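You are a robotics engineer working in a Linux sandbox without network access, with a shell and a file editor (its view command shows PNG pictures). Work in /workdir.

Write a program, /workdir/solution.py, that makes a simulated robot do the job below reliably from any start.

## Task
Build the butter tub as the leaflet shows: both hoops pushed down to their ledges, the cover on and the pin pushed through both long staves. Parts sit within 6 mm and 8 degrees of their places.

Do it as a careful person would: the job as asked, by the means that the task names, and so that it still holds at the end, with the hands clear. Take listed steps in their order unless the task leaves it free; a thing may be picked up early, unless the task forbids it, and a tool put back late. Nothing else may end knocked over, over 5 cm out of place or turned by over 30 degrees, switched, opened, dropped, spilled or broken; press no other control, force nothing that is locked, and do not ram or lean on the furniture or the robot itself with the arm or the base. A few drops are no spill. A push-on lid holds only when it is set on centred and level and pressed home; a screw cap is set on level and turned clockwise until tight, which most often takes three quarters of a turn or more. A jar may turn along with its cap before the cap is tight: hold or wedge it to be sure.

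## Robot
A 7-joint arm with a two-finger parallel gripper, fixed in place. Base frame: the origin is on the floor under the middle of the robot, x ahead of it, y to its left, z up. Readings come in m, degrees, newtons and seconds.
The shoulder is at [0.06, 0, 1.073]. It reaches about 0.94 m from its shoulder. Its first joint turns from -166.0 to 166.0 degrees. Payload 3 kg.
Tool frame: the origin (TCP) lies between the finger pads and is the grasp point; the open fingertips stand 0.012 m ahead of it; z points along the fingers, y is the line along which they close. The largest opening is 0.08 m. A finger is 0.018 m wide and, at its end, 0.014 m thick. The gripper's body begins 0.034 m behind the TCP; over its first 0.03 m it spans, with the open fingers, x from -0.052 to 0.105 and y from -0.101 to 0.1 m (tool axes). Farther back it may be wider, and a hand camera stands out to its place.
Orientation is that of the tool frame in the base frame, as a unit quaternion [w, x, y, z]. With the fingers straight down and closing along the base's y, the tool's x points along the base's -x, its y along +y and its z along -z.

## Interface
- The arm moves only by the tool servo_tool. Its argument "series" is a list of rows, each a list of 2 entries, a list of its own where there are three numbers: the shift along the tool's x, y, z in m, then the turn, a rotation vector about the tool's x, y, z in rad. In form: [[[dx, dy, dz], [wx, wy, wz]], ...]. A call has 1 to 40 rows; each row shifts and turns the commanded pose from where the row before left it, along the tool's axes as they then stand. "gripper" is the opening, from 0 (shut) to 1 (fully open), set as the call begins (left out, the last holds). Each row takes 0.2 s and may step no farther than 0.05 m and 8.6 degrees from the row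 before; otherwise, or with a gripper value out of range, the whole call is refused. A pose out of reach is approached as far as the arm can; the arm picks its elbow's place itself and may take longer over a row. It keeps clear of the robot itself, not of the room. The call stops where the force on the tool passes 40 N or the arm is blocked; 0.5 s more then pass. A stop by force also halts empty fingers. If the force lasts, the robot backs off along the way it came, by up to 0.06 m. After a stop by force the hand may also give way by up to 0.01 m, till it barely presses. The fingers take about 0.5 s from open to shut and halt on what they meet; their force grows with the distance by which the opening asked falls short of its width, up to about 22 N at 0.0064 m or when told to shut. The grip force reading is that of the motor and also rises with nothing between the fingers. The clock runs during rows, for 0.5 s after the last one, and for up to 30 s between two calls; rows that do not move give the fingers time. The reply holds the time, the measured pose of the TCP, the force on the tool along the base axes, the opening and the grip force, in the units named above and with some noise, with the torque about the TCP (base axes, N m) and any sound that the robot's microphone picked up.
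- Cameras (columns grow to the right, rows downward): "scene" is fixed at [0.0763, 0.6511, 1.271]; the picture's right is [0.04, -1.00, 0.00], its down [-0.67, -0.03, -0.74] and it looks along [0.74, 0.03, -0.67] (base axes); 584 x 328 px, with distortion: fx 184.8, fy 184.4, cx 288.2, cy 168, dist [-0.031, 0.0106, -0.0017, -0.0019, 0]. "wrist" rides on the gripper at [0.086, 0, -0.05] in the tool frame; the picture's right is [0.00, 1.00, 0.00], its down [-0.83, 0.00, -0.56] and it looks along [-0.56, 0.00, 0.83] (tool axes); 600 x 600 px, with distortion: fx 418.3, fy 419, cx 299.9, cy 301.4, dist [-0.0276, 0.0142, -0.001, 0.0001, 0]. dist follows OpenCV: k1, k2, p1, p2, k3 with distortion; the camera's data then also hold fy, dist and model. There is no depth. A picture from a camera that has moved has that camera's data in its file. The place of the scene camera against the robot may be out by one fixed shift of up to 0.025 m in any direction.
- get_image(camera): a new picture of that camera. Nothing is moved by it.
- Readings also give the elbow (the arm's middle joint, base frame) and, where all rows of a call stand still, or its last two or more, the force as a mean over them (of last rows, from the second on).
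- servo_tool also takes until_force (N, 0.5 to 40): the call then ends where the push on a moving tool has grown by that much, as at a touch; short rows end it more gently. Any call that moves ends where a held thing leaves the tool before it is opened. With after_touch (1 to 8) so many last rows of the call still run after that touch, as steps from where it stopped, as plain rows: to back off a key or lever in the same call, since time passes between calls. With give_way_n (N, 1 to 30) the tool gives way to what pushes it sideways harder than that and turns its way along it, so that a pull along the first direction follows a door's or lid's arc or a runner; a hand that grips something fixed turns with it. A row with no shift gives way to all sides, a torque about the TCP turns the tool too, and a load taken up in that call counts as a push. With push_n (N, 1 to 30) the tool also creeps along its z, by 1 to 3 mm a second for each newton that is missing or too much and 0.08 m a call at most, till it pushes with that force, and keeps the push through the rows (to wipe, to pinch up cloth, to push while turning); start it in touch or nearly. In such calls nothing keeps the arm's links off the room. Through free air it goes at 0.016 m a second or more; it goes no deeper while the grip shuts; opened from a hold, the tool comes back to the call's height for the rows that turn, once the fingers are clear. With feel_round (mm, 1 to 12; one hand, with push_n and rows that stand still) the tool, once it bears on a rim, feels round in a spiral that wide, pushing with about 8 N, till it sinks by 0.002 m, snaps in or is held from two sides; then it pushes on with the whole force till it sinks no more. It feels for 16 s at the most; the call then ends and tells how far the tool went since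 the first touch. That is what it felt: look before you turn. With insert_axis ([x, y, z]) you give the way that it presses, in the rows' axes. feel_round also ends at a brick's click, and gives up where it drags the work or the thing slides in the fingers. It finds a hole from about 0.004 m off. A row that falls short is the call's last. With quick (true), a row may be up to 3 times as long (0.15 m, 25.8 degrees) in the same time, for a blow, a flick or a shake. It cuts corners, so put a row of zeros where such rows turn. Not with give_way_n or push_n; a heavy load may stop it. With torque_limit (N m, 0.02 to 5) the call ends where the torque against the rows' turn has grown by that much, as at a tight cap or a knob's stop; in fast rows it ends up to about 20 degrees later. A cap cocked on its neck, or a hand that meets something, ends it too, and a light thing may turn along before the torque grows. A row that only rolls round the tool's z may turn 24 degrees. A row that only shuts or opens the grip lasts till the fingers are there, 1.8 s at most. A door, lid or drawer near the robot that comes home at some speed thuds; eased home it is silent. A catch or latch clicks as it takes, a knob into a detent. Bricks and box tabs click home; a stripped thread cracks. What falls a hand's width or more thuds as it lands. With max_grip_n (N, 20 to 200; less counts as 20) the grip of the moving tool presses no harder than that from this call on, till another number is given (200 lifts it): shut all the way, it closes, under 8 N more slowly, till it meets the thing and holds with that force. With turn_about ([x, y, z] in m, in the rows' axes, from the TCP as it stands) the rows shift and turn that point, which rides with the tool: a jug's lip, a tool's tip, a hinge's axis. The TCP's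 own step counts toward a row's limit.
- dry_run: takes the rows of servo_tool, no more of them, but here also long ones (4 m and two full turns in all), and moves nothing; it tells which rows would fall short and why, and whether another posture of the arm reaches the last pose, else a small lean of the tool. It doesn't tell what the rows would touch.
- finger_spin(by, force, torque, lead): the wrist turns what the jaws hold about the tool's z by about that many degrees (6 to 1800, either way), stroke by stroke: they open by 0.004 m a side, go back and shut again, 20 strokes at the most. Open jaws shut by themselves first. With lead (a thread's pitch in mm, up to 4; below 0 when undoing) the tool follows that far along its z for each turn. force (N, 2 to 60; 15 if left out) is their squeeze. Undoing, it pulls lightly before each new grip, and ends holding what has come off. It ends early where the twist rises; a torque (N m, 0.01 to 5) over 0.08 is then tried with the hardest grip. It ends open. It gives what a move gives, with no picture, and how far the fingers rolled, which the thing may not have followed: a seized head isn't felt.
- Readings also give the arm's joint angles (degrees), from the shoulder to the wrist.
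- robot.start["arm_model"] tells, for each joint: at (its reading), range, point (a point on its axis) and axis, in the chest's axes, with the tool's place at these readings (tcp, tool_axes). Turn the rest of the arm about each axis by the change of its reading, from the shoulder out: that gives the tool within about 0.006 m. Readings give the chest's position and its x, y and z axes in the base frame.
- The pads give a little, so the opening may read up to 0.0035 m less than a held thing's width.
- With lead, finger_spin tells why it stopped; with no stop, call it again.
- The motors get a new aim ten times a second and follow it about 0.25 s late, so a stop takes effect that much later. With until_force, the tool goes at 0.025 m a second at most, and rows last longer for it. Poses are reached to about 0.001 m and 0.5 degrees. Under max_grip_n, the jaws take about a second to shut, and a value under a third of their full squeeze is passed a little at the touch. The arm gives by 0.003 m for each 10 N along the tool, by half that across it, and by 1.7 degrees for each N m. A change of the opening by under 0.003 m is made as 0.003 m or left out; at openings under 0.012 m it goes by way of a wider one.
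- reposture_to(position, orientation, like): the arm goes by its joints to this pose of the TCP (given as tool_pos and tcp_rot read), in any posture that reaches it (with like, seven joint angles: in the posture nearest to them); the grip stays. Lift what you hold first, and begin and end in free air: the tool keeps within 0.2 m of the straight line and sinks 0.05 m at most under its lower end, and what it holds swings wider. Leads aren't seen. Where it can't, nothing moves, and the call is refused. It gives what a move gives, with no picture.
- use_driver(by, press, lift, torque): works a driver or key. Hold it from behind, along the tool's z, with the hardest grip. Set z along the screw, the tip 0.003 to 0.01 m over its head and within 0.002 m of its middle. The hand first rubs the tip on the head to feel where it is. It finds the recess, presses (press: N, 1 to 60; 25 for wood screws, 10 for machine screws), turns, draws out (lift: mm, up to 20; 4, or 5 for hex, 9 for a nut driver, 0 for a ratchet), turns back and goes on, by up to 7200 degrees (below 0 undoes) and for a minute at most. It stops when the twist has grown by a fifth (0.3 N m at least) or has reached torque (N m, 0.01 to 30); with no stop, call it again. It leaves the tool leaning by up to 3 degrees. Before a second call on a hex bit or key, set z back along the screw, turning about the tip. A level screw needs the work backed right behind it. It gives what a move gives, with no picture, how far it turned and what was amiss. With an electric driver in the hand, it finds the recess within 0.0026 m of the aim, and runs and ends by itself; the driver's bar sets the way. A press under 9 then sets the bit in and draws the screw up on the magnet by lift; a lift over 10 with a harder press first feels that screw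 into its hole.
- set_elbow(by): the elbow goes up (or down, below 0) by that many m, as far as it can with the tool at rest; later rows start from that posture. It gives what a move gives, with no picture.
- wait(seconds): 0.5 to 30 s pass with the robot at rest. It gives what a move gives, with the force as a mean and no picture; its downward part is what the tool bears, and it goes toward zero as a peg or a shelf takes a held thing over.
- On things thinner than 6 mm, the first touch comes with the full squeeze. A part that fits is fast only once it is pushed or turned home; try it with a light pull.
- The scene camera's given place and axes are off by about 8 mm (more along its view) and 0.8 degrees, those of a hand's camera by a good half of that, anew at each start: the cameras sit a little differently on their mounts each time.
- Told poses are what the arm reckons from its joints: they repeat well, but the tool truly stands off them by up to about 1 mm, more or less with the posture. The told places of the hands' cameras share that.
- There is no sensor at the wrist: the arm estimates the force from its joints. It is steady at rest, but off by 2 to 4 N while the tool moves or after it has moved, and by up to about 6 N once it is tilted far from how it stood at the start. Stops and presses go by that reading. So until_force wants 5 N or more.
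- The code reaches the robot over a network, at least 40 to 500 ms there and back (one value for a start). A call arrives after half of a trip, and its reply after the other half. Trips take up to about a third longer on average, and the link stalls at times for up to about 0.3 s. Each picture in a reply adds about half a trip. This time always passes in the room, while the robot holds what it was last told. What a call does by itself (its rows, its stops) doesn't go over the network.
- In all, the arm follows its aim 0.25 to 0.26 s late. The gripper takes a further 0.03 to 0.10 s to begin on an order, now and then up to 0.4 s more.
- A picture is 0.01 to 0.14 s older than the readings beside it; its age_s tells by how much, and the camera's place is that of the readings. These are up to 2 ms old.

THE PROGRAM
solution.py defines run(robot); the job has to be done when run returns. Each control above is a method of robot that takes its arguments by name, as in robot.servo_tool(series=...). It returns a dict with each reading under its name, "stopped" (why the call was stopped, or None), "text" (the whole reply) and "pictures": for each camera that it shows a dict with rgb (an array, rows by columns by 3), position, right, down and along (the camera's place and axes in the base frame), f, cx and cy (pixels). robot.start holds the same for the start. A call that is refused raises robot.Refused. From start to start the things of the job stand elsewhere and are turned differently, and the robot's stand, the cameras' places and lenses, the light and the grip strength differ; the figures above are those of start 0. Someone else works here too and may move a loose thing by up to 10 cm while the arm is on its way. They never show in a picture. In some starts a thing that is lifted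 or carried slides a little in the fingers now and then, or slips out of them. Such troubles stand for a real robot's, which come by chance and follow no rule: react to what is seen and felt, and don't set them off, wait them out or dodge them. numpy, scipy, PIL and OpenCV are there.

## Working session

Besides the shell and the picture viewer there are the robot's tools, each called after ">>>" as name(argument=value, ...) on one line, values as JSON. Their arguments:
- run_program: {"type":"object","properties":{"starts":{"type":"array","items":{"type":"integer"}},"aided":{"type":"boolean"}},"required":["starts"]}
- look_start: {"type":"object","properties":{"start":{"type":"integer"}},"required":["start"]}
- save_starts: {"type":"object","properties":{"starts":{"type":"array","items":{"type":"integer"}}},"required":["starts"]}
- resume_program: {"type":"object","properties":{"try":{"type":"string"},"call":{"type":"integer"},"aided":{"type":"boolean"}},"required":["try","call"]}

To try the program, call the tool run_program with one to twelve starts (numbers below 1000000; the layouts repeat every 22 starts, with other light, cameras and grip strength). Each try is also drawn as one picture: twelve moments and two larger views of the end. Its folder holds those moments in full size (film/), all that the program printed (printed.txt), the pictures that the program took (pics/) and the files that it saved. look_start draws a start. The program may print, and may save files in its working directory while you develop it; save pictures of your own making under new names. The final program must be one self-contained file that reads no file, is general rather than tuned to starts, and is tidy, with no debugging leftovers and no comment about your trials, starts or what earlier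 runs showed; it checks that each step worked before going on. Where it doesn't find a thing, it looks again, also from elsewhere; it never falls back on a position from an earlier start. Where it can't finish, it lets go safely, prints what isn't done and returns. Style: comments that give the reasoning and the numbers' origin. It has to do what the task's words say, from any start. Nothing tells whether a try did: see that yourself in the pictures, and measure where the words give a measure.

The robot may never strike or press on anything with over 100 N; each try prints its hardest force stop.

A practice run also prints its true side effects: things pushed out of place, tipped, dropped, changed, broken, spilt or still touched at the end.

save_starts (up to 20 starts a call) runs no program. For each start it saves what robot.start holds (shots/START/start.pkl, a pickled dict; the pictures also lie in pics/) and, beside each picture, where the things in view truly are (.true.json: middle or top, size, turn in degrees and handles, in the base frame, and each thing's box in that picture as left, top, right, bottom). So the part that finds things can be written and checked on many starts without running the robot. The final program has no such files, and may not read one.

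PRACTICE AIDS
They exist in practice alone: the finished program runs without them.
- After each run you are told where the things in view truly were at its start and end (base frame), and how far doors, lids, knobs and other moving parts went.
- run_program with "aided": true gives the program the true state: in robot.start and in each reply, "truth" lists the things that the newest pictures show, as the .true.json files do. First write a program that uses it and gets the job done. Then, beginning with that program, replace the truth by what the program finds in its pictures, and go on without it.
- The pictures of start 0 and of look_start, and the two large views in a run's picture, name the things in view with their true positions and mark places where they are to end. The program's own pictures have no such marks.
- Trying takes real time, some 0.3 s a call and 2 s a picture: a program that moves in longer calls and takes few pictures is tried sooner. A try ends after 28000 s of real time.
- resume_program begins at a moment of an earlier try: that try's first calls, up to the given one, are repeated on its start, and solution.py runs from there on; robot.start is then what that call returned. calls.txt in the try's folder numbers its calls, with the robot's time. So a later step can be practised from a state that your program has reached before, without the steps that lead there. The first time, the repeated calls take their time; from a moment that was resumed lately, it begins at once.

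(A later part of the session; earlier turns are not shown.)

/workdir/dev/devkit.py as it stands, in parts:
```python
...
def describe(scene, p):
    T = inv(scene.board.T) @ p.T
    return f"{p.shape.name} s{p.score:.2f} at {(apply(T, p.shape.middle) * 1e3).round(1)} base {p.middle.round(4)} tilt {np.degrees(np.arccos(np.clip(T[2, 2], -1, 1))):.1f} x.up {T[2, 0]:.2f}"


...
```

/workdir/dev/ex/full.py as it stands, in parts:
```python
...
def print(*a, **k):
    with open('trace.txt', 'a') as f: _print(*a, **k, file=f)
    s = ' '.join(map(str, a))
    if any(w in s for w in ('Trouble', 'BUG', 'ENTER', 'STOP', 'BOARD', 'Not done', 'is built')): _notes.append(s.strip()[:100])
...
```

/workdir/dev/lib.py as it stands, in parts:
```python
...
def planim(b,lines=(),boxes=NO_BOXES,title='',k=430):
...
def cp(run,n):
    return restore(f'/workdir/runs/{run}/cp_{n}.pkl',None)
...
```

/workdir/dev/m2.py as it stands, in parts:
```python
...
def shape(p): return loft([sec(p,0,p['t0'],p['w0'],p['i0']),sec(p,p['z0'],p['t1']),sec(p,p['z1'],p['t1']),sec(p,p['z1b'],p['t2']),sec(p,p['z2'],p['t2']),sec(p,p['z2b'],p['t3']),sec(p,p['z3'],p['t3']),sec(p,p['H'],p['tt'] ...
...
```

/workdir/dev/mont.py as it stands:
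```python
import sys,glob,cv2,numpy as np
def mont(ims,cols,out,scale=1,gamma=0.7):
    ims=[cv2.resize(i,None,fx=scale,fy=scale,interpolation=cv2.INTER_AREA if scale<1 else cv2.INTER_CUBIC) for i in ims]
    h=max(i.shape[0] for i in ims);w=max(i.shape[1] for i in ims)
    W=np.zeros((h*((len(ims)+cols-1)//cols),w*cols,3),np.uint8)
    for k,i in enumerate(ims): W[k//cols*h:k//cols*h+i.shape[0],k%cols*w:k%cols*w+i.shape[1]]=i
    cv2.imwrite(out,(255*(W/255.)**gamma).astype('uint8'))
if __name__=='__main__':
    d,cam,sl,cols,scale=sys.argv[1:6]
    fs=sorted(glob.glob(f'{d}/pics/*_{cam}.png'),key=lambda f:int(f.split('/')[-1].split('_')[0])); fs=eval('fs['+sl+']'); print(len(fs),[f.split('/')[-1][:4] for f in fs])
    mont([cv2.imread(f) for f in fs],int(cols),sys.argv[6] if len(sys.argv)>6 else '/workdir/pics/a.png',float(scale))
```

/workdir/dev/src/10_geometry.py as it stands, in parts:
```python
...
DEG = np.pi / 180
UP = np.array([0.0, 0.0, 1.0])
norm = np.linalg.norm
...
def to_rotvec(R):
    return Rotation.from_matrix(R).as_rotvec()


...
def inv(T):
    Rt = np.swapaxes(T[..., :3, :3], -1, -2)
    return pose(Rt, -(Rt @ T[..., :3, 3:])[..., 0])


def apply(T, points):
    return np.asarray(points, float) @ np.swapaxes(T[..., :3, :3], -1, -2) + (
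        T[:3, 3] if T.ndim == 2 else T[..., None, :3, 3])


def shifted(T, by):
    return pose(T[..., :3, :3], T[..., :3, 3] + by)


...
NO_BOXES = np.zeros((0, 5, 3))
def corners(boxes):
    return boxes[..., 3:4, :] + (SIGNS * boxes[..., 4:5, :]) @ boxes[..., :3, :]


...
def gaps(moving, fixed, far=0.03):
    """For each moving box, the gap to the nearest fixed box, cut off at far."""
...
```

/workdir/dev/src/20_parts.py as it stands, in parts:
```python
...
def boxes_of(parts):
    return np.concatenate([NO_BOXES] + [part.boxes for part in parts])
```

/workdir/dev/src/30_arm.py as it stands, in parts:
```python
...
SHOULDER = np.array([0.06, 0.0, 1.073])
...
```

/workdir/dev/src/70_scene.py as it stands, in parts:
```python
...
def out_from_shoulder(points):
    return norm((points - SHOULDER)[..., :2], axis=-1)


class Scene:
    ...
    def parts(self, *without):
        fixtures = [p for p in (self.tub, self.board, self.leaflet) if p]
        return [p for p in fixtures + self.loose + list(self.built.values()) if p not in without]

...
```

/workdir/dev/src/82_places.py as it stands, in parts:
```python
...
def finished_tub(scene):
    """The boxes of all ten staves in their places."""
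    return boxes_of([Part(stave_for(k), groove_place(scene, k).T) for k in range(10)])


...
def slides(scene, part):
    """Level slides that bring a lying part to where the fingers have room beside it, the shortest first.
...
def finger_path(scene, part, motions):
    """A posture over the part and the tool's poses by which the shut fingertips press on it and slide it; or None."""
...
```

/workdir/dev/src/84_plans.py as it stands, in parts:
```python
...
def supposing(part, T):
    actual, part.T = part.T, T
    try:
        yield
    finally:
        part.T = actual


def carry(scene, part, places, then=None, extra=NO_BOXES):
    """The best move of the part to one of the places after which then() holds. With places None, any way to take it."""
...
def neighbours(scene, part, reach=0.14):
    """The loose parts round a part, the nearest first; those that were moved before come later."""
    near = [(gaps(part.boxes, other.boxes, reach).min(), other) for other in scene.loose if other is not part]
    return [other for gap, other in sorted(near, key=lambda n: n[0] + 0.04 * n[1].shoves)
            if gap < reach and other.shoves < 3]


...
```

```bash
cd /workdir/dev; cat src/40_vision.py; cat devkit.py; cat ex/full.py ex/res.py log.sh v.py ed.py
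```

```text
# ------------------------------------------------------------------ pictures, and fitting outlines to them


class Calibration:
    """How far the hand camera truly sits from its told place, in its own axes, and the joints from their readings."""

    def __init__(self):
        self.mount, self.joints = np.eye(4), np.zeros(7)

    def arm_error(self, q):
        """The motion from the tool's told pose to its true one."""
        return tool_pose(q + self.joints) @ inv(tool_pose(q))


class View:
    """A picture with its lens distortion taken out, and the camera's pose."""

    def __init__(self, picture, calibration, q, opening=None):
        rgb = np.asarray(picture["rgb"])
        self.size = np.array(rgb.shape[1::-1])
        self.f = np.array([picture["f"], picture.get("fy", picture["f"])])
        self.centre = np.array([picture["cx"], picture["cy"]])
        K = np.array([[self.f[0], 0, self.centre[0]], [0, self.f[1], self.centre[1]], [0, 0, 1]])
        self.rgb = cv2.undistort(rgb, K, np.array(picture.get("dist", np.zeros(5)), float))
        frame = np.column_stack([picture[k] for k in ("right", "down", "along")])
        self.told = pose(Rotation.from_matrix(frame).as_matrix(), picture["position"])
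        self.calibration, self.q = calibration, q
        self.mount = self.true = None
        self.free = np.zeros(rgb.shape[:2], np.uint8)
        self.free[5:-5, 5:-5] = 1
        if opening is not None:
            self.uncovered(self.free, placed(self.T @ inv(CAMERA @ calibration.mount), grown(fingers(opening), 3 * MM)))
        # Brightness and two colour differences: wood on wood may differ in colour alone.
        mix = np.float32([[0.3, 0.55, 0.15], [1, -1, 0], [0, -1, 1]])
        self.colour = cv2.transform(cv2.GaussianBlur(self.rgb.astype(np.float32), (0, 0), 0.7), mix)

    @cached_property
    def gradient(self):
        """The colour gradient's size, and its direction as the cosine and sine of the doubled angle."""
        gx, gy = (cv2.Sobel(self.colour, -1, dx, 1 - dx, scale=1 / 8) for dx in (1, 0))
        xx, yy, xy = (cv2.GaussianBlur(dot(a, b), (0, 0), 0.6) for a, b in ((gx, gx), (gy, gy), (gx, gy)))
        size = np.hypot(xx - yy, 2 * xy) + 1e-6
        return np.sqrt(size), (xx - yy) / size, 2 * xy / size

    @cached_property
    def grain(self):
        """The gradient that noise and wood grain give; most of a picture has no edge."""
        return float(np.median(self.gradient[0][::5, ::5])) + 0.15

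    @cached_property
    def edges(self):
        """Thinned edges, smeared by a pixel, with their doubled angles: clutter sums to 0 along an outline."""
        size, c, s = self.gradient
        across = np.dstack([np.sqrt(np.abs(1 + c) / 2), np.copysign(np.sqrt(np.abs(1 - c) / 2), s)])
        grid = np.dstack(np.meshgrid(*(np.arange(n, dtype=np.float32) for n in self.size)))
        ridge = (size >= self.sample(grid + across, size)) & (size > self.sample(grid - across, size))
        strength = ridge * np.clip(size / self.grain / 2.5 - 0.5, 0, 1) * self.free
        return np.dstack([cv2.GaussianBlur(np.dstack([strength * c, strength * s]), (0, 0), 1.1) * 2.5, self.free])

    @cached_property
    def dullness(self):
        """High where the picture is dark and grey. A shadow darkens the wood but leaves its hue."""
        red, _, blue = cv2.split(np.log(cv2.GaussianBlur(self.rgb.astype(np.float32), (0, 0), 1) + 4))
        return blue - 2 * red

    def broad_edges(self, without=NO_BOXES):
        """The edges smeared more widely, for rough poses, less those that the given boxes cover."""
        free = self.uncovered(self.free.copy(), without)
        return np.dstack([cv2.GaussianBlur(self.edges[..., :2] * free[..., None], (0, 0), 1.6) * 1.55, free])

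    @cached_property
    def segments(self):
        """The straight edges of 14 pixels or more, as pairs of pixels."""
        grey = np.clip(self.colour[..., 0] * 1.6 / self.grain, 0, None)
        grey = np.where(grey < 170, grey, 170 + 85 * np.tanh((grey - 170) / 120)).astype(np.uint8)
        found = cv2.createLineSegmentDetector(cv2.LSD_REFINE_STD, 1.0).detect(grey)[0]
        ends = np.zeros((0, 2, 2)) if found is None else found.reshape(-1, 2, 2).astype(float)
        return ends[(norm(ends[:, 1] - ends[:, 0], axis=1) > 14) & (self.lookup(self.free, ends.mean(1)) > 0)]

    def evidence(self, points, along, field=None):
        """About 1 where the picture has an edge through the point in that direction, and whether it shows it."""
        lens = np.array([[self.f[0], 0, self.centre[0]], [0, self.f[1], self.centre[1]], [0, 0, 1]])
        M = (lens @ self.T[:3, :3].T).astype(np.float32)
        size = points.shape[:-1]
        x, y, w = M @ points.reshape(-1, 3).T.astype(np.float32, copy=False) - np.float32(M @ self.eye)[:, None]
        dx, dy, dw = M @ np.broadcast_to(along, points.shape).reshape(-1, 3).T.astype(np.float32, copy=False)
        w = 1 / np.maximum(w, 1e-3)
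        x, y = x * w, y * w
        dx, dy = dx - x * dw, dy - y * dw
        cell = (np.clip(y + 0.5, 0, self.size[1] - 1.0, dtype=np.float32).astype(np.int32) * int(self.size[0])
                + np.clip(x + 0.5, 0, self.size[0] - 1.0, dtype=np.float32).astype(np.int32))
        c, s, free = (self.edges if field is None else field).reshape(-1, 3).take(cell, 0).T
        xx, yy = dx * dx, dy * dy
        return ((c * (yy - xx) - 2 * s * dx * dy) / (xx + yy + 1e-6)).reshape(size), free.reshape(size)

    @property
    def T(self):
        """The camera's true pose; it is reckoned anew after each calibration."""
        if self.mount is not self.calibration.mount:
            self.mount = self.calibration.mount
            self.true = self.calibration.arm_error(self.q) @ self.told @ self.mount
        return self.true

    @property
    def eye(self):
        return self.T[:3, 3]

    def uncovered(self, mask, boxes):
        """Clear in the mask what these boxes cover."""
        for tips in corners(boxes):
            if self.local(tips)[:, 2].min() > 0.005:
                cv2.fillConvexPoly(mask, cv2.convexHull(self.pixels(tips).astype(np.int32)), 0)
        return mask

    def local(self, points):
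        T = self.T
        return (points - T[:3, 3]) @ T[:3, :3]

    def pixels(self, points):
        X = self.local(points)
        return X[..., :2] / np.maximum(X[..., 2:], 1e-3) * self.f + self.centre

    def rays(self, pixels):
        flat = (pixels - self.centre) / self.f
        return np.concatenate([flat, np.ones_like(flat[..., :1])], -1) @ self.T[:3, :3].T

    def lookup(self, image, pixels):
        """The image's values at the nearest pixels; beyond the picture, those at its border."""
        u = np.clip(pixels + 0.5, 0, self.size - 1).astype(int)
        return image[u[..., 1], u[..., 0]]

    def shows(self, points):
        return self.lookup(self.free, self.pixels(points)) > 0

    def sample(self, pixels, image=None):
        """Interpolated values on a grid of pixels (rows, columns, 2)."""
        return cv2.remap(self.colour if image is None else image, pixels.astype(np.float32), None,
                         cv2.INTER_LINEAR, borderMode=cv2.BORDER_REPLICATE)


def seen(part, view, cover=NO_BOXES):
    """The indices of the part's edge points that the view should show."""
    shape, eye = part.shape, apply(inv(part.T), view.eye)
    facing = dot(shape.normals, (eye - shape.points)[:, None]) > 0
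    i = np.flatnonzero((facing[:, 0] != facing[:, 1]) | (facing[:, 0] & shape.crease))
    i = i[view.shows(apply(part.T, shape.points[i]))]
    i = i[~hidden(eye, shape.points[i], shape.core)]
    return i[~hidden(view.eye, apply(part.T, shape.points[i]), cover)]


def search(view, points, along, reach):
    """Look across each edge point for an edge within reach pixels.

    Gives the normal, how far along it the edge lies, how clear it is (0 to 1) and the pixels per m of edge.
    """
    u = view.pixels(points)
    t = (view.pixels(points + 0.1 * MM * along) - u) / (0.1 * MM)
    scale = norm(t, axis=1) + 1e-9
    t = t / scale[:, None]
    n = t[:, ::-1] * [-1, 1]
    s = np.arange(-reach - 1, reach + 1.01, 0.5)
    line = (u[:, None] + s[:, None] * n[:, None]).astype(np.float32)
    profile = sum(view.sample(line + np.float32(k * t[:, None])) for k in (-2, 0, 2))
    step = profile[:, 2:] - profile[:, :-2]
    step = np.sqrt(dot(step, step)) / (3 * view.grain)
    s, middle = s[2:-2], step[:, 1:-1]
    merit = ((middle > step[:, 2:]) & (middle >= step[:, :-2])) * np.log1p(middle ** 2 / 4) * np.exp(-1.4 * (s / reach) ** 2)
    rows, k = np.arange(len(u)), merit.argmax(1)
    before, peak, after = (step[rows, k + d] for d in range(3))
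    offset = s[k] + 0.25 * (before - after) / np.minimum(before - 2 * peak + after, -1e-6)
    clear = np.clip(peak / 2.5 - 0.5, 0, 1) * (merit[rows, k] > 0)
    return n, np.where(clear > 0, offset, 0), clear, scale


def pull(view, points, n):
    """How many pixels each point's image moves along n for each m that the point moves, in the base frame."""
    X = view.local(points)
    g = n * view.f / X[:, 2:]
    return np.c_[g, -dot(g, X[:, :2]) / X[:, 2]] @ view.T[:3, :3].T


def nudged(T, about, step):
    """A pose shifted by step[:3] and turned by step[3:] about a point."""
    R = from_rotvec(step[3:])
    return pose(R, about - R @ about + step[:3]) @ T


def robust_step(J, offset, weight, stiffness, spread):
    """Least squares for J step = offset, in which edges that miss by more than spread pixels count less."""
    step, H = np.zeros(J.shape[1]), np.diag(stiffness)
    for widen in (2, 1.4, 1, 1):
        w = weight / (1 + ((J @ step - offset) / (widen * spread)) ** 2) ** 2
        H = (J.T * w) @ J + np.diag(stiffness)
        step = np.linalg.solve(H, (J.T * w) @ offset)
    return step, H


# Weak springs that keep a fit from drifting where the pictures say nothing: 1 pixel for 2 mm or 2 degrees.
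LOOSE = 1 / np.array([2 * MM] * 3 + [2 * DEG] * 3) ** 2
LEVEL = LOOSE * [1, 1, 1, 1e8, 1e8, 1]
STANDING = LOOSE * [1, 1, 1e8, 1, 1, 1]
SLIDING = LOOSE * [1, 1, 1e8, 1e8, 1e8, 1]


def matches(part, view, cover, reach):
    i = seen(part, view, cover)
    if not len(i):
        return None
    points = apply(part.T, part.shape.points[i])
    n, offset, clear, scale = search(view, points, part.shape.along[i] @ part.T[:3, :3].T, reach)
    return i, points, n, offset, clear, scale * part.shape.length[i]


def near_boxes(part, views, boxes):
    """Those of the boxes that could stand between the part and one of the views."""
    if not len(boxes):
        return boxes
    way = np.concatenate([np.linspace(part.middle, view.eye, 8) for view in views])
    return boxes[point_gaps(way, boxes).min(0) < part.shape.size + 0.03]


def fit(part, views, cover=NO_BOXES, reaches=(5, 3, 2, 2), stiffness=LOOSE):
    """Move the part till its edges lie on those of the pictures."""
    for reach in reaches:
        rows, middle = [], part.middle
        for view in views:
            found = matches(part, view, cover, reach)
            if found:
                _, points, n, offset, clear, pixels = found
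                g = pull(view, points, n)
                rows.append(np.c_[g, np.cross(points - middle, g), offset, clear * np.minimum(pixels / 6, 1.5)])
        if rows:
            rows = np.concatenate(rows)
            step, _ = robust_step(rows[:, :6], rows[:, 6], rows[:, 7], stiffness, max(0.7, reach / 3))
            part.T = nudged(part.T, middle, step)
    return part


def pin_scores(poses, views, cover):
    """How much duller than its surroundings the pin would be at these poses, from 0 to 1.

    Both sides of the shaft, both sides of the head and the ends are scored apart, so that no mere line passes.
    """
    heights = np.r_[np.linspace(14, 136, 8), 150, 158, 166]
    radii = np.where(heights < 145, 5, 9.9)
    # Pairs of points within and without the outline, as height and distance from the axis.
    pairs = np.array([[(z, side * (r - 2.2)), (z, side * (r + 3.5))] for side in (-1, 1) for z, r in zip(heights, radii)]
                     + [[(4, 0), (-5, 0)], [(168, 0), (179, 0)], [(149, 8), (138, 9.5)], [(149, -8), (138, -9.5)]]) * MM
    regions = np.repeat(np.eye(5), (8, 3, 8, 3, 4), 0)
    along = poses[:, None, None, :3, 2]
    spine = poses[:, None, None, :3, 3] + pairs[..., :1] * along
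    found = total = 0
    for view in views:
        points = spine + pairs[..., 1:] * unit(np.cross(along, view.eye - spine))
        tones = view.sample(view.pixels(points).reshape(len(poses), -1, 2), view.dullness)
        shown = view.shows(points).all(2) & ~hidden(view.eye, points[:, :, 0].reshape(-1, 3), cover).reshape(len(poses), -1)
        found, total = found + np.tanh((tones[:, ::2] - tones[:, 1::2]) / 0.5) * shown, total + shown + 0.1
    shares = found @ regions / (total @ regions)
    return 0.5 * shares.mean(1) + 0.5 * shares.min(1)


def rate(part, views, cover=NO_BOXES):
    """Set the part's score, the share of its visible edges that the pictures bear out, and its gain.

    Shown is the length of those edges. The gain is the length of edge found less half the length missed, in pixels. It serves to
    compare rival poses, so edges that run together in a picture count once.
    """
    found = total = 0.0
    for view in views:
        match = matches(part, view, cover, 2)
        if match:
            _, points, n, offset, clear, pixels = match
            u = view.pixels(points).astype(np.float32)
            n, half = n.astype(np.float32), pixels.astype(np.float32) / 2
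            t = n[:, ::-1] * np.float32([-1, 1])
            across, along = (np.abs(d @ u.T - dot(d, u)[:, None]) for d in (n, t))
            overlap = np.clip(half + half[:, None] - along, 0, 2 * np.minimum(half, half[:, None]))
            crowd = (overlap * np.clip(2 - across / 1.2, 0, 1) * (np.abs(n @ n.T) > 0.9)).sum(1)
            weight = pixels * pixels / np.maximum(crowd, 1e-6)
            found += (weight * clear * np.exp(-0.5 * (offset / 0.6) ** 2)).sum()
            total += weight.sum()
    if part.shape is PIN:       # its own shadow may blur its edges, so its tone counts too
        found = max(found, 0.6 * (found + total * pin_scores(part.T[None], views, cover)[0]))
    part.score, part.gain, part.shown = found / (total + 30), found - 0.5 * (total - found), total
    return part


def likeliest_fit(fits, before):
    """Of two fits that are about as good, the one nearer to the part's pose before is the likelier."""
    def merit(part):
        moved = norm(part.middle - apply(before, part.shape.middle))
        return part.gain - 0.02 * part.shown * min(moved / (2 * MM), 2)

    return max(fits, key=merit, default=None)


def calibrate(calibration, parts, sightings):
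    """Fit the errors of the camera's mount and of the joints along with the poses of level parts seen from many sides.

    A sighting is the part's index, a view, and the part as fitted to that view alone.
    """
    marks = []
    for k, view, own in sightings:
        found = matches(own, view, NO_BOXES, 2)
        if found:
            i, points, n, offset, clear, _ = found
            marks.append((k, view, i, n, dot(view.pixels(points), n) + offset, clear))
    # The mount is off by about 4 mm and 0.5 degrees, a joint by 0.1: that weighs as a quarter pixel at a dozen points.
    scale = 0.25 / np.repeat([4 * MM, 0.5 * DEG, 0.1 * DEG], (3, 3, 7))
    stiffness = np.r_[np.tile(LEVEL, len(parts)), LOOSE, np.full(7, LOOSE[-1])] / 100
    for spread in (20, 5, 1.5, 0.7):
        errors = np.r_[calibration.mount[:3, 3], to_rotvec(calibration.mount[:3, :3]), calibration.joints]
        rows = [np.c_[np.zeros((13, 6 * len(parts))), np.diag(scale), -scale * errors, np.full(13, 12)]]
        for k, view, i, n, mark, clear in marks:
            points = apply(parts[k].T, parts[k].shape.points[i])
            g = pull(view, points, n)
            own, (spin, pivots) = g @ view.T[:3, :3], joint_axes(view.q)
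            by_parts = np.zeros((len(g), 6 * len(parts)))
            by_parts[:, 6 * k:6 * k + 6] = np.c_[g, np.cross(points - parts[k].middle, g)]
            by_arm = -np.c_[own, np.cross(view.local(points), own), dot(np.cross(spin, points[:, None] - pivots), g[:, None])]
            rows.append(np.c_[by_parts, by_arm, mark - dot(view.pixels(points), n), clear])
        rows = np.concatenate(rows)
        step, _ = robust_step(rows[:, :-2], rows[:, -2], rows[:, -1], stiffness, spread)
        for k, part in enumerate(parts):
            part.T = nudged(part.T, part.middle, step[6 * k:6 * k + 6])
        calibration.mount = calibration.mount @ pose(from_rotvec(step[-10:-7]), step[-13:-10])
        calibration.joints = calibration.joints + step[-7:]
# ---- development only
import io, os, pickle, time, json
np.set_printoptions(precision=4, suppress=True, linewidth=170)
SH = {s.name: s for s in (SHORT, LONG, LIGHT_HOOP, DARK_HOOP, COVER, PIN, BOTTOM, BOARD)}


Mount = Calibration


class Counted:
    def __init__(self, robot, n=0):
        self.r, self.n, self.start, self.Refused, self.last, self.truth = robot, n, robot.start, robot.Refused, robot.start, {}

    def __getattr__(self, name):
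        f = getattr(self.r, name)

        def g(**kw):
            out = f(**kw)
            self.n += 1
            if name == 'get_image': open('q.txt', 'a').write(json.dumps([self.n, self.last['joint angles'], self.last['finger_gap']]) + '\n')
            if name == 'get_image' and out.get('truth'):
                self.truth[self.n] = out['truth']; open('truth.txt', 'a').write(json.dumps([self.n, out['truth']]) + '\n')
            self.last = out if 'clock' in out else self.last
            return out
        return g


class Saver(pickle.Pickler):
    def persistent_id(self, o):
        if isinstance(o, Shape) and o.name in SH: return ('shape', o.name)
        if isinstance(o, Counted): return ('robot', '')
        if isinstance(o, View): return ('view', '')
        if isinstance(o, type) and o.__name__ in globals() and globals()[o.__name__] is o and o.__module__ == Shape.__module__: return ('class', o.__name__)


def checkpoint(obj, robot, name=''):
    with open(f'cp_{robot.n}.pkl', 'wb') as f:
        Saver(f, 2).dump(obj)
    print('checkpoint', robot.n, name, 't=%.0f' % robot.last['clock'], 'cpu=%.0f' % time.process_time())


def restore(path, robot):
    class Loader(pickle.Unpickler):
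        def persistent_load(self, k):
            return {'shape': lambda: SH[k[1]], 'robot': lambda: robot, 'view': lambda: None, 'class': lambda: globals()[k[1]]}[k[0]]()
    job = Loader(open(path, 'rb')).load()
    for k, v in (('phantoms', []), ('rounds', 0), ('misses', [])): job.scene.__dict__.setdefault(k, v)
    for p in job.scene.parts():
        for k, v in (('doubts', 0), ('slides', [])): p.__dict__.setdefault(k, v)
    if 'mount' in job.arm.__dict__:
        job.arm.calibration = c = job.arm.__dict__.pop('mount'); c.mount, c.joints = c.offset, np.zeros(7); job.arm.error = np.eye(4)
    return job


def describe(scene, p):
    T = inv(scene.board.T) @ p.T
    return f"{p.shape.name} s{p.score:.2f} at {(apply(T, p.shape.middle) * 1e3).round(1)} base {p.middle.round(4)} tilt {np.degrees(np.arccos(np.clip(T[2, 2], -1, 1))):.1f} x.up {T[2, 0]:.2f}"


def err(arm, T):
    return f"err {((arm.T[:3, 3] - T[:3, 3]) * 1e3).round(2)} {(to_rotvec(arm.T[:3, :3] @ T[:3, :3].T) / DEG).round(2)} F {arm.force.round(1)} gap {arm.opening * 1e3:.1f} {arm.stopped}"


def trace(robot):
    """Log the main steps without any debugging in the program proper."""
    def t(): return '[%d t%.0f c%.0f]' % (robot.n, robot.last['clock'], time.process_time())
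    def loc(scene, T, shape):
        m = apply(inv(scene.board.T) @ T, shape.middle) * 1e3
        return '(%.0f,%.0f,%.0f)' % tuple(m)
    def dT(A, B):
        D = inv(A) @ B
        return f"{(D[:3, 3] * 1e3).round(1)} {(to_rotvec(D[:3, :3]) / DEG).round(1)}"
    def wrap(cls, name, before=None, after=None):
        f = getattr(cls, name)
        def g(self, *a, **k):
            ctx = before(self, *a, **k) if before else None
            out = f(self, *a, **k)
            if after: after(self, ctx, out, *a, **k)
            return out
        setattr(cls, name, g)
    def b_make(job, move, goals):
        pl = move.plan[1].place if move.plan else None
        print(t(), 'MOVE', move.part.shape.name, loc(job.scene, move.part.T, move.part.shape), 'up', move.part.T[2, :3].round(2), '->', 'slide %.0f' % (to_rotvec(move.motions[-1, :3, :3])[2] / DEG) if pl is None else getattr(pl.name, 'name', pl.name), loc(job.scene, move.end, move.part.shape), 'c%.1f' % total_cost(move.plan))
    wrap(Job, 'make', b_make)
    wrap(Hand, 'take', lambda h, p, hold, v: print('  take w%.0f' % (hold.width * 1e3), 'at', (hold.grasp[:3, 3] * 1e3).round(0), 'way', hold.grasp[:3, 2].round(2), 'down %.2f' % (hold.T @ hold.grasp)[2, 2], 'shallow' * int(hold.shallow)))
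    wrap(Arm, 'feel', None, lambda a, c, out, *g, **k: (a.stopped or out > 1.5e-3) and print('   feel short %.1f F' % (out * 1e3), a.force.round(1), str(a.stopped)[:50]))
    wrap(Hand, 'glance', None, lambda h, c, out, p, v: print('   glance', (apply(out, p.middle) - p.middle).round(4) * 1e3))
    wrap(Hand, 'measure', lambda h: h.grip, lambda h, c, out: print('   ' + t(), 'in hand gap %.1f' % (h.arm.opening * 1e3), bool(out), dT(c, h.grip)))
    wrap(Scene, 'update', lambda s, p, *a: p.T, lambda s, c, out, p, v, *a: (not out or p not in s.built.values() or p.shape not in STAVES or np.any(np.greater(apart(c, p.T), (0.002, 0.025)))) and print('   update', p.shape.name, out, 's%.2f' % p.score, len(v), dT(c, p.T)))
    wrap(Scene, 'refit_tub', lambda s, *a: s.tub.T, lambda s, c, out, *a: print('   tub', out, 's%.2f' % s.tub.score, dT(c, s.tub.T)))
    wrap(Scene, 'refit_board', lambda s, *a: s.board.T, lambda s, c, out, *a: c is not s.board.T and print('   BOARD moved', dT(c, s.board.T)))
    wrap(Scene, 'recalibrate', None, lambda s, c, out, v: print('CAL', (s.arm.calibration.mount[:3, 3] * 1e3).round(1), (to_rotvec(s.arm.calibration.mount[:3, :3]) / DEG).round(2), (s.arm.calibration.joints / DEG).round(2), s.tub.T[:3, 3], 's%.2f %.2f' % (rate(s.tub, v).score, rate(s.board, v).score)))
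    wrap(Scene, 'search', None, lambda s, c, out, v: print(t(), 'SEARCH', len(v), 'missing', {k.name: s.missing(k) for k in KIT if s.missing(k)}, 'strays', len(s.strays), versus(s, len(v))))
    def versus(s, n):
        T = {(x['name'], tuple(np.round(x['centre'], 2))): x for k in sorted(robot.truth)[-n:] for x in robot.truth[k] if 'board' not in x['name'] and 'leaflet' not in x['name']}
        P = s.parts(s.board, s.leaflet)
        def same(x, p): return p.shape.name.split()[-1] in x['name'] and (p.shape not in STAVES + HOOPS or p.shape.name == x['name']) and norm(p.middle - x['centre']) < 0.006
        return 'UNSEEN %s' % [(x['name'], (apply(inv(s.board.T), x['centre']) * 1e3).round().tolist(), x['tilt']) for x in T.values() if not any(same(x, p) for p in P)] + ' UNTRUE %s' % [describe(s, p) for p in P if T and n > 12 and not any(same(x, p) for x in T.values())]
    def tops(s):
        return ' '.join('%d:%.2f(%.1f,%.1f)' % (k, p.score, *(apply(inv(groove_place(s, k).T) @ p.T, p.shape.height * UP)[:2] * 1e3)) for k, p in sorted((k, p) for k, p in s.built.items() if p.shape in STAVES))
    wrap(Scene, 'review_tub', None, lambda s, c, out, *a: print('  TUB doubt', out, tops(s)))
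    wrap(Hand, 'push_hoop', None, lambda h, c, out, shape, sides: print('  ' + t(), 'PUSH', shape.name, sides[0], None if out is None else round(out * 1e3, 1)))
    wrap(Hand, 'enter', None, lambda h, c, out, *a: out or print('  ' + t(), 'ENTER FAILED'))
    saved = [0]
    def save(j, c, out):
        if saved[0] != robot.n: checkpoint(j, robot)
        saved[0] = robot.n
    wrap(Job, 'recover', None, save)
    wrap(Hand, 'straighten', lambda h, p, pl: print('  STRAIGHTEN', pl.name, dT(pl.T, p.T)))
    wrap(Arm, 'call', None, lambda a, c, out, ctl, aim, **k: a.stopped and 'changed b' not in str(a.stopped) and print('  ' + t(), 'STOP', ctl, a.force.round(1), a.stopped))
    count = [0]
    @contextmanager
    def rep():
        try: yield
        except Trouble as e:
            print(t(), 'Trouble:', e); count[0] += 1
        except Exception:
            import traceback; print(t(), 'BUG', traceback.format_exc())
    globals()['reported'] = rep
    best = [99, 0]; left = Job.steps_left
    def steps_left(job):
        out = left(job); still = len(out) - len(job.scene.built)
        if still < best[0]: best[:] = still, count[0]
        if count[0] - best[1] > 6: print('GIVING UP (dev)'); return [(w, lambda: None) for w, _ in out]
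        return out
    Job.steps_left = steps_left
    g = globals(); hp = g['held_pose']
    def held(*a):
        out = hp(*a); print('   held s%.2f' % (out.score if out else 0), end=''); return out
    g['held_pose'] = held
_run = run
_print = print
_notes = []
def print(*a, **k):
    with open('trace.txt', 'a') as f: _print(*a, **k, file=f)
    s = ' '.join(map(str, a))
    if any(w in s for w in ('Trouble', 'BUG', 'ENTER', 'STOP', 'BOARD', 'Not done', 'is built')): _notes.append(s.strip()[:100])
def run(robot):
    robot = Counted(robot); trace(robot)
    _run(robot)
    _print('\n'.join(_notes[-14:]))
def run(robot):
    robot = Counted(robot, CALL); trace(robot)
    job = restore('/workdir/runs/RUN/cp_CALL.pkl', robot); scene = job.scene
    scene.views = []; job.arm.aim = np.eye(4); job.arm.note(robot.start)
    n = [0]; rec = Job.recover
    def limited(j):
        n[0] += 1; rec(j)
        if n[0] > int(os.environ.get('STEPS', 9)): raise KeyboardInterrupt
    Job.recover = limited
    try: job.build()
    except KeyboardInterrupt: pass
    job.hand.withdraw()
    print([w for w, _ in job.steps_left()])
    print([(x['name'], x['centre'], x['tilt']) for x in robot.last.get('truth', []) if 'stave' not in x['name']])
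#!/bin/bash
# log.sh RUN [pattern]
f=/workdir/runs/$1/trace.txt; [ -f $f ] || f=/workdir/runs/$1/printed.txt
grep -v '^checkpoint' $f | sed 's/stopped in row.*changed.*/touch/' | cut -c1-${W:-140} | grep -E "${2:-.}"
from lib import *
run=sys.argv[1]; m=picmap(run)
ims=[]
for c in sys.argv[2:]:
    im=cv2.imread(f'/workdir/runs/{run}/pics/{m[int(c)]:03d}_wrist.png'); cv2.putText(im,c,(5,25),0,0.8,(0,0,255),2); ims.append(im)
mont(ims,3,'/workdir/pics/a.png',1,0.75 if len(ims)>2 else 1)
def edit(path, *pairs):
    s=open('/workdir/dev/'+path).read()
    for old,new in pairs:
        if isinstance(old,tuple):
            i=s.index(old[0]); j=s.index(old[1],i) if old[1] else len(s); s=s[:i]+new+s[j:]
        else:
            assert old in s,(path,old); s=s.replace(old,new)
    open('/workdir/dev/'+path,'w').write(s)
```

```bash
cd /workdir/dev; ls ../runs/038_start15 | head -50; W=170 ./log.sh 038_start15 'MOVE|Trouble|SEARCH|GIVING' | head -60; cat t4.py | head -40
```

```text
calls.txt
cp_1047.pkl
cp_1125.pkl
cp_1204.pkl
cp_121.pkl
cp_1279.pkl
cp_1306.pkl
cp_1384.pkl
cp_1463.pkl
cp_1544.pkl
cp_156.pkl
cp_181.pkl
cp_209.pkl
cp_215.pkl
cp_261.pkl
cp_288.pkl
cp_396.pkl
cp_418.pkl
cp_439.pkl
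cp_474.pkl
cp_510.pkl
cp_544.pkl
cp_574.pkl
cp_630.pkl
cp_655.pkl
cp_689.pkl
cp_718.pkl
cp_757.pkl
cp_784.pkl
cp_839.pkl
cp_885.pkl
cp_912.pkl
cp_938.pkl
cp_97.pkl
cp_970.pkl
film
film.png
pics
printed.txt
q.txt
solution.py
trace.txt
truth.txt
[97 t124 c42] SEARCH 27 missing {} strays 0 UNSEEN [('address label', [709.0, 81.0, 65.0], 0), ('pasta box', [699.0, -59.0, 20.0], 0), ('wrapped cheese', [679.0, -154.0, 
[97 t124 c44] MOVE long stave (-168,-74,5) up [-1.   -0.06 -0.05] -> None (290,-50,5) c4.6
[121 t196 c46] MOVE long stave (290,-50,4) up [-1.    0.   -0.05] -> 5 (-64,-1,95) c1.5
[156 t250 c48] MOVE short stave (-432,46,11) up [-0.97  0.23  0.11] -> None (-155,-135,63) c2.3
[181 t295 c50] MOVE short stave (-412,-146,25) up [ 0.87 -0.01  0.5 ] -> None (-210,-135,63) c2.2
[209 t341 c53] MOVE short stave (-436,-93,5) up [-0.99 -0.1  -0.14] -> None (-320,5,63) c3.1
[215 t350 c53] Trouble: seen closely, the short stave cannot be taken as planned
[215 t350 c55] MOVE long stave (-440,79,2) up [-0.98 -0.18  0.04] -> slide 22 (-478,79,-5) cinf
[261 t425 c57] SEARCH 7 missing {} strays 0 UNSEEN [] UNTRUE []
[261 t425 c57] Trouble: the long stave was not where it had been seen
[261 t425 c58] MOVE long stave (-471,85,-5) up [-1.   -0.04 -0.05] -> None (290,-50,5) c4.2
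[288 t476 c60] MOVE long stave (290,-49,6) up [-1.    0.   -0.04] -> None (-210,5,90) c2.2
[340 t555 c62] Trouble: the long stave does not go in
[371 t598 c64] Trouble: the long stave does not go in
[396 t641 c66] MOVE long stave (-335,76,6) up [-1.    0.   -0.05] -> slide 0 (-327,84,5) cinf
[418 t677 c68] MOVE long stave (-330,83,5) up [-0.99  0.1  -0.05] -> None (-155,5,90) c2.7
[439 t712 c69] MOVE long stave (-155,5,90) up [-0. -0.  1.] -> 0 (64,-2,95) c0.4
[474 t765 c70] MOVE short stave (-154,-135,64) up [0. 0. 1.] -> 1 (51,40,68) c1.5
[510 t820 c72] MOVE short stave (-209,-136,62) up [ 0. -0.  1.] -> 4 (-53,38,68) c1.5
[544 t878 c74] MOVE short stave (-313,-104,26) up [-0.94  0.08  0.34] -> None (-265,5,63) c2.1
[574 t929 c75] MOVE short stave (-265,5,64) up [-0.  0.  1.] -> 2 (17,61,68) c0.5
[630 t1004 c79] SEARCH 7 missing {} strays 0 UNSEEN [] UNTRUE []
[630 t1004 c80] MOVE short stave (-370,-111,26) up [-1.   -0.07  0.  ] -> None (-210,-135,63) c2.7
[655 t1049 c81] MOVE short stave (-210,-135,64) up [ 0. -0.  1.] -> 3 (-21,60,68) c0.5
[689 t1106 c83] MOVE short stave (177,-127,7) up [-0.99  0.08 -0.06] -> None (-155,-135,63) c3.0
[718 t1151 c84] MOVE short stave (-155,-135,62) up [-0.  0.  1.] -> 6 (-52,-40,68) c1.9
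[757 t1214 c86] MOVE short stave (-436,-94,5) up [-0.98 -0.07 -0.17] -> None (-265,-135,63) c2.5
[784 t1258 c87] MOVE short stave (-265,-134,62) up [ 0. -0.  1.] -> 9 (53,-38,68) c1.5
[839 t1340 c91] SEARCH 7 missing {} strays 0 UNSEEN [] UNTRUE []
[839 t1340 c94] MOVE short stave (-125,92,6) up [-0.99  0.1  -0.07] -> slide -10 (-133,84,6) cinf
[885 t1413 c96] SEARCH 7 missing {} strays 0 UNSEEN [] UNTRUE []
[885 t1413 c96] Trouble: the short stave was not where it had been seen
[885 t1413 c98] MOVE short stave (-127,92,7) up [-1.   -0.05 -0.07] -> None (190,-150,6) c3.8
[912 t1461 c101] MOVE short stave (190,-150,6) up [-1.    0.   -0.09] -> None (-320,-135,63) c2.7
[938 t1511 c102] MOVE short stave (-320,-135,63) up [0. 0. 1.] -> 7 (-18,-61,68) c0.5
[1047 t1658 c114] SEARCH 22 missing {} strays 0 UNSEEN [('address label', [709.0, 83.0, 65.0], 0), ('wrapped cheese', [679.0, -153.0, 10.0], 0), ('pasta box', [699.0, -57
[1047 t1658 c114] Trouble: no short stave can be taken
[1125 t1761 c123] SEARCH 22 missing {} strays 0 UNSEEN [('address label', [709.0, 83.0, 65.0], 0), ('pasta box', [699.0, -57.0, 20.0], 0), ('wrapped cheese', [679.0, -153
[1125 t1761 c123] Trouble: no short stave can be taken
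[1204 t1862 c132] SEARCH 22 missing {} strays 0 UNSEEN [('address label', [709.0, 83.0, 65.0], 0), ('wrapped cheese', [679.0, -153.0, 10.0], 0), ('pasta box', [699.0, -57
[1204 t1862 c132] Trouble: no short stave can be taken
[1279 t1960 c142] SEARCH 21 missing {} strays 2 UNSEEN [('address label', [709.0, 83.0, 65.0], 0), ('pasta box', [699.0, -57.0, 20.0], 0), ('wrapped cheese', [679.0, -153
[1279 t1960 c142] Trouble: no short stave can be taken
[1279 t1960 c147] MOVE light hoop (175,25,8) up [-0. -0.  1.] -> None (190,-25,9) c2.7
[1384 t2115 c159] SEARCH 22 missing {} strays 1 UNSEEN [('address label', [709.0, 83.0, 65.0], 0), ('pasta box', [699.0, -57.0, 20.0], 0), ('wrapped cheese', [679.0, -153
[1384 t2115 c159] Trouble: no short stave can be taken
[1463 t2217 c170] SEARCH 22 missing {} strays 0 UNSEEN [('address label', [709.0, 83.0, 65.0], 0), ('wrapped cheese', [679.0, -153.0, 10.0], 0), ('pasta box', [699.0, -57
[1463 t2217 c170] Trouble: no short stave can be taken
[1544 t2332 c181] SEARCH 21 missing {} strays 0 UNSEEN [('address label', [709.0, 83.0, 65.0], 0), ('pasta box', [699.0, -57.0, 20.0], 0), ('wrapped cheese', [679.0, -153
[1544 t2332 c181] Trouble: no short stave can be taken
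GIVING UP (dev)
GIVING UP (dev)
GIVING UP (dev)
GIVING UP (dev)
GIVING UP (dev)
GIVING UP (dev)
GIVING UP (dev)
GIVING UP (dev)
GIVING UP (dev)
GIVING UP (dev)
from lib import *
job=cp('038_start16',301); sc=job.scene; B=inv(sc.board.T)
print('shoulder',apply(B,SHOULDER)*1e3)
tr=dict(map(json.loads,open('/workdir/runs/038_start16/truth.txt')))
for c,q,g in map(json.loads,open('/workdir/runs/038_start16/q.txt')):
    if c in (269,273,318,323,327,331):
        T=B@tool_pose(np.array(q)*DEG); print(c,(T[:3,3]*1e3).round(),T[:3,2].round(2),np.round(q))
        print('    ',[((apply(B,x['centre'])*1e3).round().tolist(),x['tilt']) for x in tr.get(c,[]) if 'short' in x['name']])
job=cp('038_start15',121); sc=job.scene; B=inv(sc.board.T)
print('shoulder',apply(B,SHOULDER)*1e3)
for p in sc.parts(): print(describe(sc,p))
print((apply(B,corners(sc.leaflet.boxes).reshape(-1,3))*1e3).round().reshape(-1,8,3)[:,[0,7]])
```

```bash
cd /workdir/dev; cat > t4.py <<'E'
from lib import *
job=cp('038_start15',97); sc=job.scene; B=inv(sc.board.T)
print('shoulder',apply(B,SHOULDER)*1e3)
for p in sc.parts(): print(describe(sc,p), (B@p.T)[:3,2].round(2))
print((apply(B,corners(sc.leaflet.boxes).reshape(-1,3))*1e3).round().reshape(-1,8,3)[:,[0,7]])
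part=min(sc.loose,key=lambda p:norm(apply(B,p.middle)-(0.015,0.1,0)))
tub=finished_tub(sc)
print('gap',gaps(part.boxes,tub,0.15).min(), 'out',out_from_shoulder(part.middle))
t=time.time()
print('carry',carry(sc,part,None), time.time()-t)
n=0
for motions,end,sinks in slides(sc,part):
    with supposing(part,end):
        g=gaps(part.boxes,tub).min(); c=g>0.025 and bool(carry(sc,part,None,extra=tub))
    fp=finger_path(sc,part,motions) if c else None
    print((apply(B@end,part.shape.middle)*1e3).round(), round(to_rotvec(motions[-1,:3,:3])[2]/DEG), sinks, '%.0f'%(g*1e3), c, bool(fp))
    n+=1
    if n>70: break
print(time.time()-t)
cv2.imwrite('/workdir/pics/a.png',planim(sc.board,boxes=boxes_of(sc.parts()),k=800))
E
python t4.py; grep -n "def find_leaflet" -A60 src/50_finding.py
```

```text
shoulder [ -48.2566 -606.8936  343.4563]
tub bottom s0.57 at [-0.2 -0.5 14.2] base [0.5228 0.3947 0.7437] tilt 0.0 x.up -0.00 [0. 0. 1.]
board s0.54 at [ -0.  -50.    4.8] base [0.488  0.3596 0.7343] tilt 0.0 x.up -0.00 [-0.  0.  1.]
leaflet s0.00 at [188.1 312.1  78.6] base [0.8771 0.4825 0.8081] tilt 30.0 x.up -0.00 [-0.04  0.5   0.87]
light hoop s0.63 at [174.8  24.6   8.4] base [0.6643 0.2887 0.738 ] tilt 0.2 x.up 0.00 [-0.  0.  1.]
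dark hoop s0.63 at [ 329.8 -152.3    8.7] base [0.6488 0.054  0.7383] tilt 0.5 x.up -0.01 [-0.    0.01  1.  ]
cover s0.74 at [441.5  27.   13.7] base [0.8545 0.1017 0.7433] tilt 9.7 x.up 0.15 [ 0.17 -0.    0.99]
short stave s0.79 at [-124.7   92.2    6.3] base [0.5003 0.5483 0.7358] tilt 94.0 x.up -0.99 [ 0.82  0.57 -0.07]
short stave s0.79 at [-411.7 -146.5   25.2] base [0.1287 0.5826 0.7547] tilt 60.1 x.up 0.87 [0.87 0.04 0.5 ]
short stave s0.71 at [ 176.4 -126.6    6.2] base [0.5585 0.1806 0.7357] tilt 93.9 x.up -0.99 [ 0.81 -0.59 -0.07]
long stave s0.71 at [-167.6  -74.3    5.5] base [0.3523 0.4609 0.735 ] tilt 92.8 x.up -1.00 [-1.    0.02 -0.05]
short stave s0.68 at [-312.7 -104.3   26.3] base [0.2285 0.5424 0.7559] tilt 70.3 x.up -0.94 [-0.04 -0.94  0.34]
short stave s0.76 at [-432.1   45.8   11.5] base [0.2503 0.7329 0.741 ] tilt 83.8 x.up -0.97 [0.52 0.85 0.11]
short stave s0.67 at [15.2 99.8  6.7] base [0.6047 0.4547 0.7363] tilt 94.7 x.up -0.99 [-1.   -0.04 -0.08]
long stave s0.80 at [-439.9   79.4    1.5] base [0.2685 0.7622 0.731 ] tilt 87.8 x.up -0.98 [0.77 0.63 0.04]
short stave s0.65 at [-370.3 -111.    26. ] base [0.1831 0.5783 0.7555] tilt 91.0 x.up -1.00 [ 0.02 -1.   -0.02]
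short stave s0.71 at [-436.   -93.1    5.2] base [0.1493 0.6375 0.7347] tilt 97.8 x.up -0.99 [-0.9  -0.42 -0.14]
pin s0.61 at [ -14.2 -160.7   15.4] base [0.3996 0.2913 0.7449] tilt 88.5 x.up -0.99 [1.   0.01 0.03]
[[[-19. 144. -26.]
  [396. 480. 183.]]]
gap 0.005955412628401942 out 0.7095517361905347
carry None 0.20823264122009277
0.3133203983306885
343:def find_leaflet(lines, board):
344-    """The leaflet's stand as a part with one box: its page is the sloping plane that holds the most line length."""
345-    floor = board.T[2, 3] - BOARD_THICKNESS
346-    lines = lines[(apply(inv(board.T), lines.mean(1))[:, 1] > 0.12) & (lines[..., 2].mean(1) > floor + 0.015)]
347-    length = norm(lines[:, 1] - lines[:, 0], axis=1)
348-    best, most = None, 0.5
349-    for yaw in np.arange(-40, 41, 1.0) * DEG:
350-        for slope in np.arange(14, 47, 2.0) * DEG:
351-            R = board.T[:3, :3] @ rot(2, yaw) @ rot(0, -slope)
352-            depth = lines @ R[:, 1]
353-            on = np.abs(depth[:, 0] - depth[:, 1]) < 4 * MM
354-            near = np.abs(depth[on, 0] - depth[on, :1]) < 3 * MM
355-            if on.any() and (near @ length[on]).max() > most:
356-                most = (near @ length[on]).max()
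357-                best = R, lines[on][near[(near @ length[on]).argmax()]].reshape(-1, 3) @ R
358-    if best is None:
359-        return None
360-    R, on = best
361-    # An A3 page, 420 by 297 mm: what has not been seen of its width may lie on either side.
362-    left, right = on[:, 0].min() / MM, on[:, 0].max() / MM
363-    depth = np.median(on[:, 1])
364-    foot = (floor - R[2, 1] * depth) / R[2, 2] / MM
365-    page = box((min(left, right - 420) - 8, max(right, left + 420) + 8), (depth / MM - 5, depth / MM + 150), (foot - 20, foot + 310))
366-    return Part(Shape("leaflet", [outline(rectangle((0, 10), (0, 10)), 0)], [page], [page]), pose(R))
367-
368-
369-def settle(guess, views, others):
370-    """The stave that a guess comes to, of whichever kind and way of lying fits best; None if the fit is poor."""
371-    near = showing(views, guess.middle, 7)
372-    if len(near) < 2:
373-        return None
374-    cover = near_boxes(guess, near, solid(others))
375-    if rate(fit(guess, near, cover, (4, 3, 2)), near, cover).score < 0.35:
376-        return None
377-    stave = best_turn(guess, near, cover)
378-    # The other kind shares one end with it.
379-    kind = LONG if stave.shape is SHORT else SHORT
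380-    for end in (0, stave.shape.height - kind.height):
381-        other = rate(fit(Part(kind, stave.T @ pose(p=(0, 0, end))), near, cover, (3, 2)), near, cover)
382-        if other.gain > 0.6 * stave.gain:
383-            stave = max(stave, best_turn(other, near, cover), key=lambda p: p.gain)
384-    sure = stave.score > 0.48 and stave.lead > 0.1 and busy_share(stave, near, cover) < 2 * stave.score - 0.78
385-    return stave if sure and not clash(stave, others, 1.5 * MM) else None
386-
387-
388-def same_slab(a, b, distance, angle):
389-    A, B = slab(a), slab(b)
390-    return (a.shape is b.shape and norm(A[:3, 3] - B[:3, 3]) < distance
391-            and np.abs(dot(A[:3, :3].T, B[:3, :3].T)).min() > np.cos(angle))
392-
393-
394-def solid(parts):
395-    """The boxes within the parts: what lies behind them is hidden for certain."""
396-    return np.concatenate([NO_BOXES] + [placed(p.T, p.shape.core) for p in parts])
397-
398-
399-def small(parts):
400-    """The parts whose images may be blanked out in a search: all but the board and the leaflet, which lie behind others."""
401-    return [p for p in parts if p.shape.size < 0.15]
402-
403-
```

View /workdir/pics/a.png

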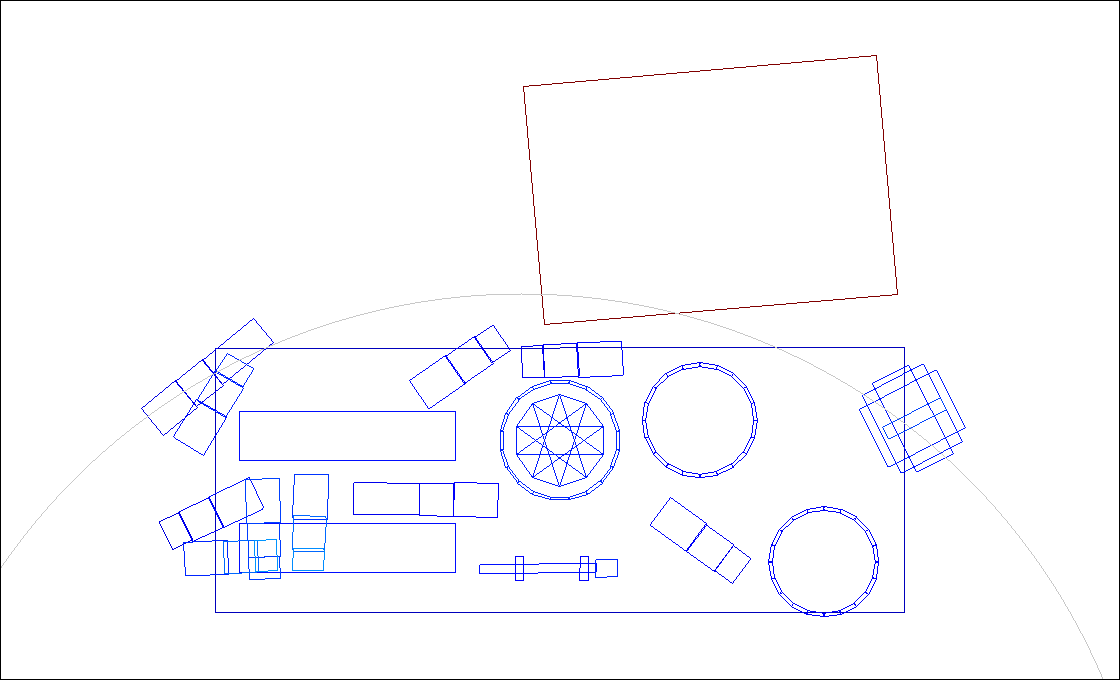

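```bash
cd /workdir/dev; cat > t4.py <<'E'
from lib import *
for n in (97,1384):
    job=cp('038_start15',n); sc=job.scene; B=inv(sc.board.T)
    part=min(sc.loose,key=lambda p:norm(apply(B,p.middle)-(0.015,0.1,0)))
    tub=finished_tub(sc) if n==97 else NO_BOXES
    for other in neighbours(sc,part)[:3]:
      print('without',describe(sc,other))
      with supposing(other,shifted(other.T,UP)):
        t=time.time(); k=0
        for motions,end,sinks in slides(sc,part):
            with supposing(part,end):
                g=gaps(part.boxes,tub).min(); c=g>0.025 and bool(carry(sc,part,None,extra=tub))
            fp=finger_path(sc,part,motions) if c else None
            if k<6 or fp: print('  ',k,(apply(B@end,part.shape.middle)*1e3).round(), round(to_rotvec(motions[-1,:3,:3])[2]/DEG), sinks, '%.0f'%(g*1e3), c, bool(fp))
            k+=1
            if k>60 or fp: break
        print(k,time.time()-t)
E
python t4.py
```

```text
without short stave s0.79 at [-124.7   92.2    6.3] base [0.5003 0.5483 0.7358] tilt 94.0 x.up -0.99
   0 [-63.  84.   6.] 22 False 10 False False
   1 [-118.  189.   -4.] -38 True 30 False False
   2 [-133.  161.   -4.] -10 True 30 True True
3 0.3835177421569824
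without light hoop s0.63 at [174.8  24.6   8.4] base [0.6643 0.2887 0.738 ] tilt 0.2 x.up 0.00
   0 [94. 84.  6.] -10 False 10 False False
   1 [94. 84.  6.] -22 False 21 False False
   2 [69. 89.  6.] -10 False 7 False False
   3 [94. 84.  6.] -38 False 30 False False
   4 [69. 89.  6.] -22 False 17 False False
   5 [94. 84.  6.] -55 False 30 False False
   6 [128.  77.   6.] -22 False 27 True True
7 0.4585394859313965
without long stave s0.71 at [-167.6  -74.3    5.5] base [0.3523 0.4609 0.735 ] tilt 92.8 x.up -1.00
0 0.09082794189453125
without light hoop s0.62 at [190.2 -24.9   8. ] base [0.6399 0.2425 0.7376] tilt 0.1 x.up -0.00
   0 [93. 84.  6.] -10 False 30 True False
   1 [93. 84.  6.] -22 False 30 False False
   2 [69. 89.  6.] -10 False 30 False False
   3 [93. 84.  6.] -38 False 30 False False
   4 [69. 89.  6.] -22 False 30 False False
   5 [93. 84.  6.] -55 False 30 False False
61 14.708848714828491
```

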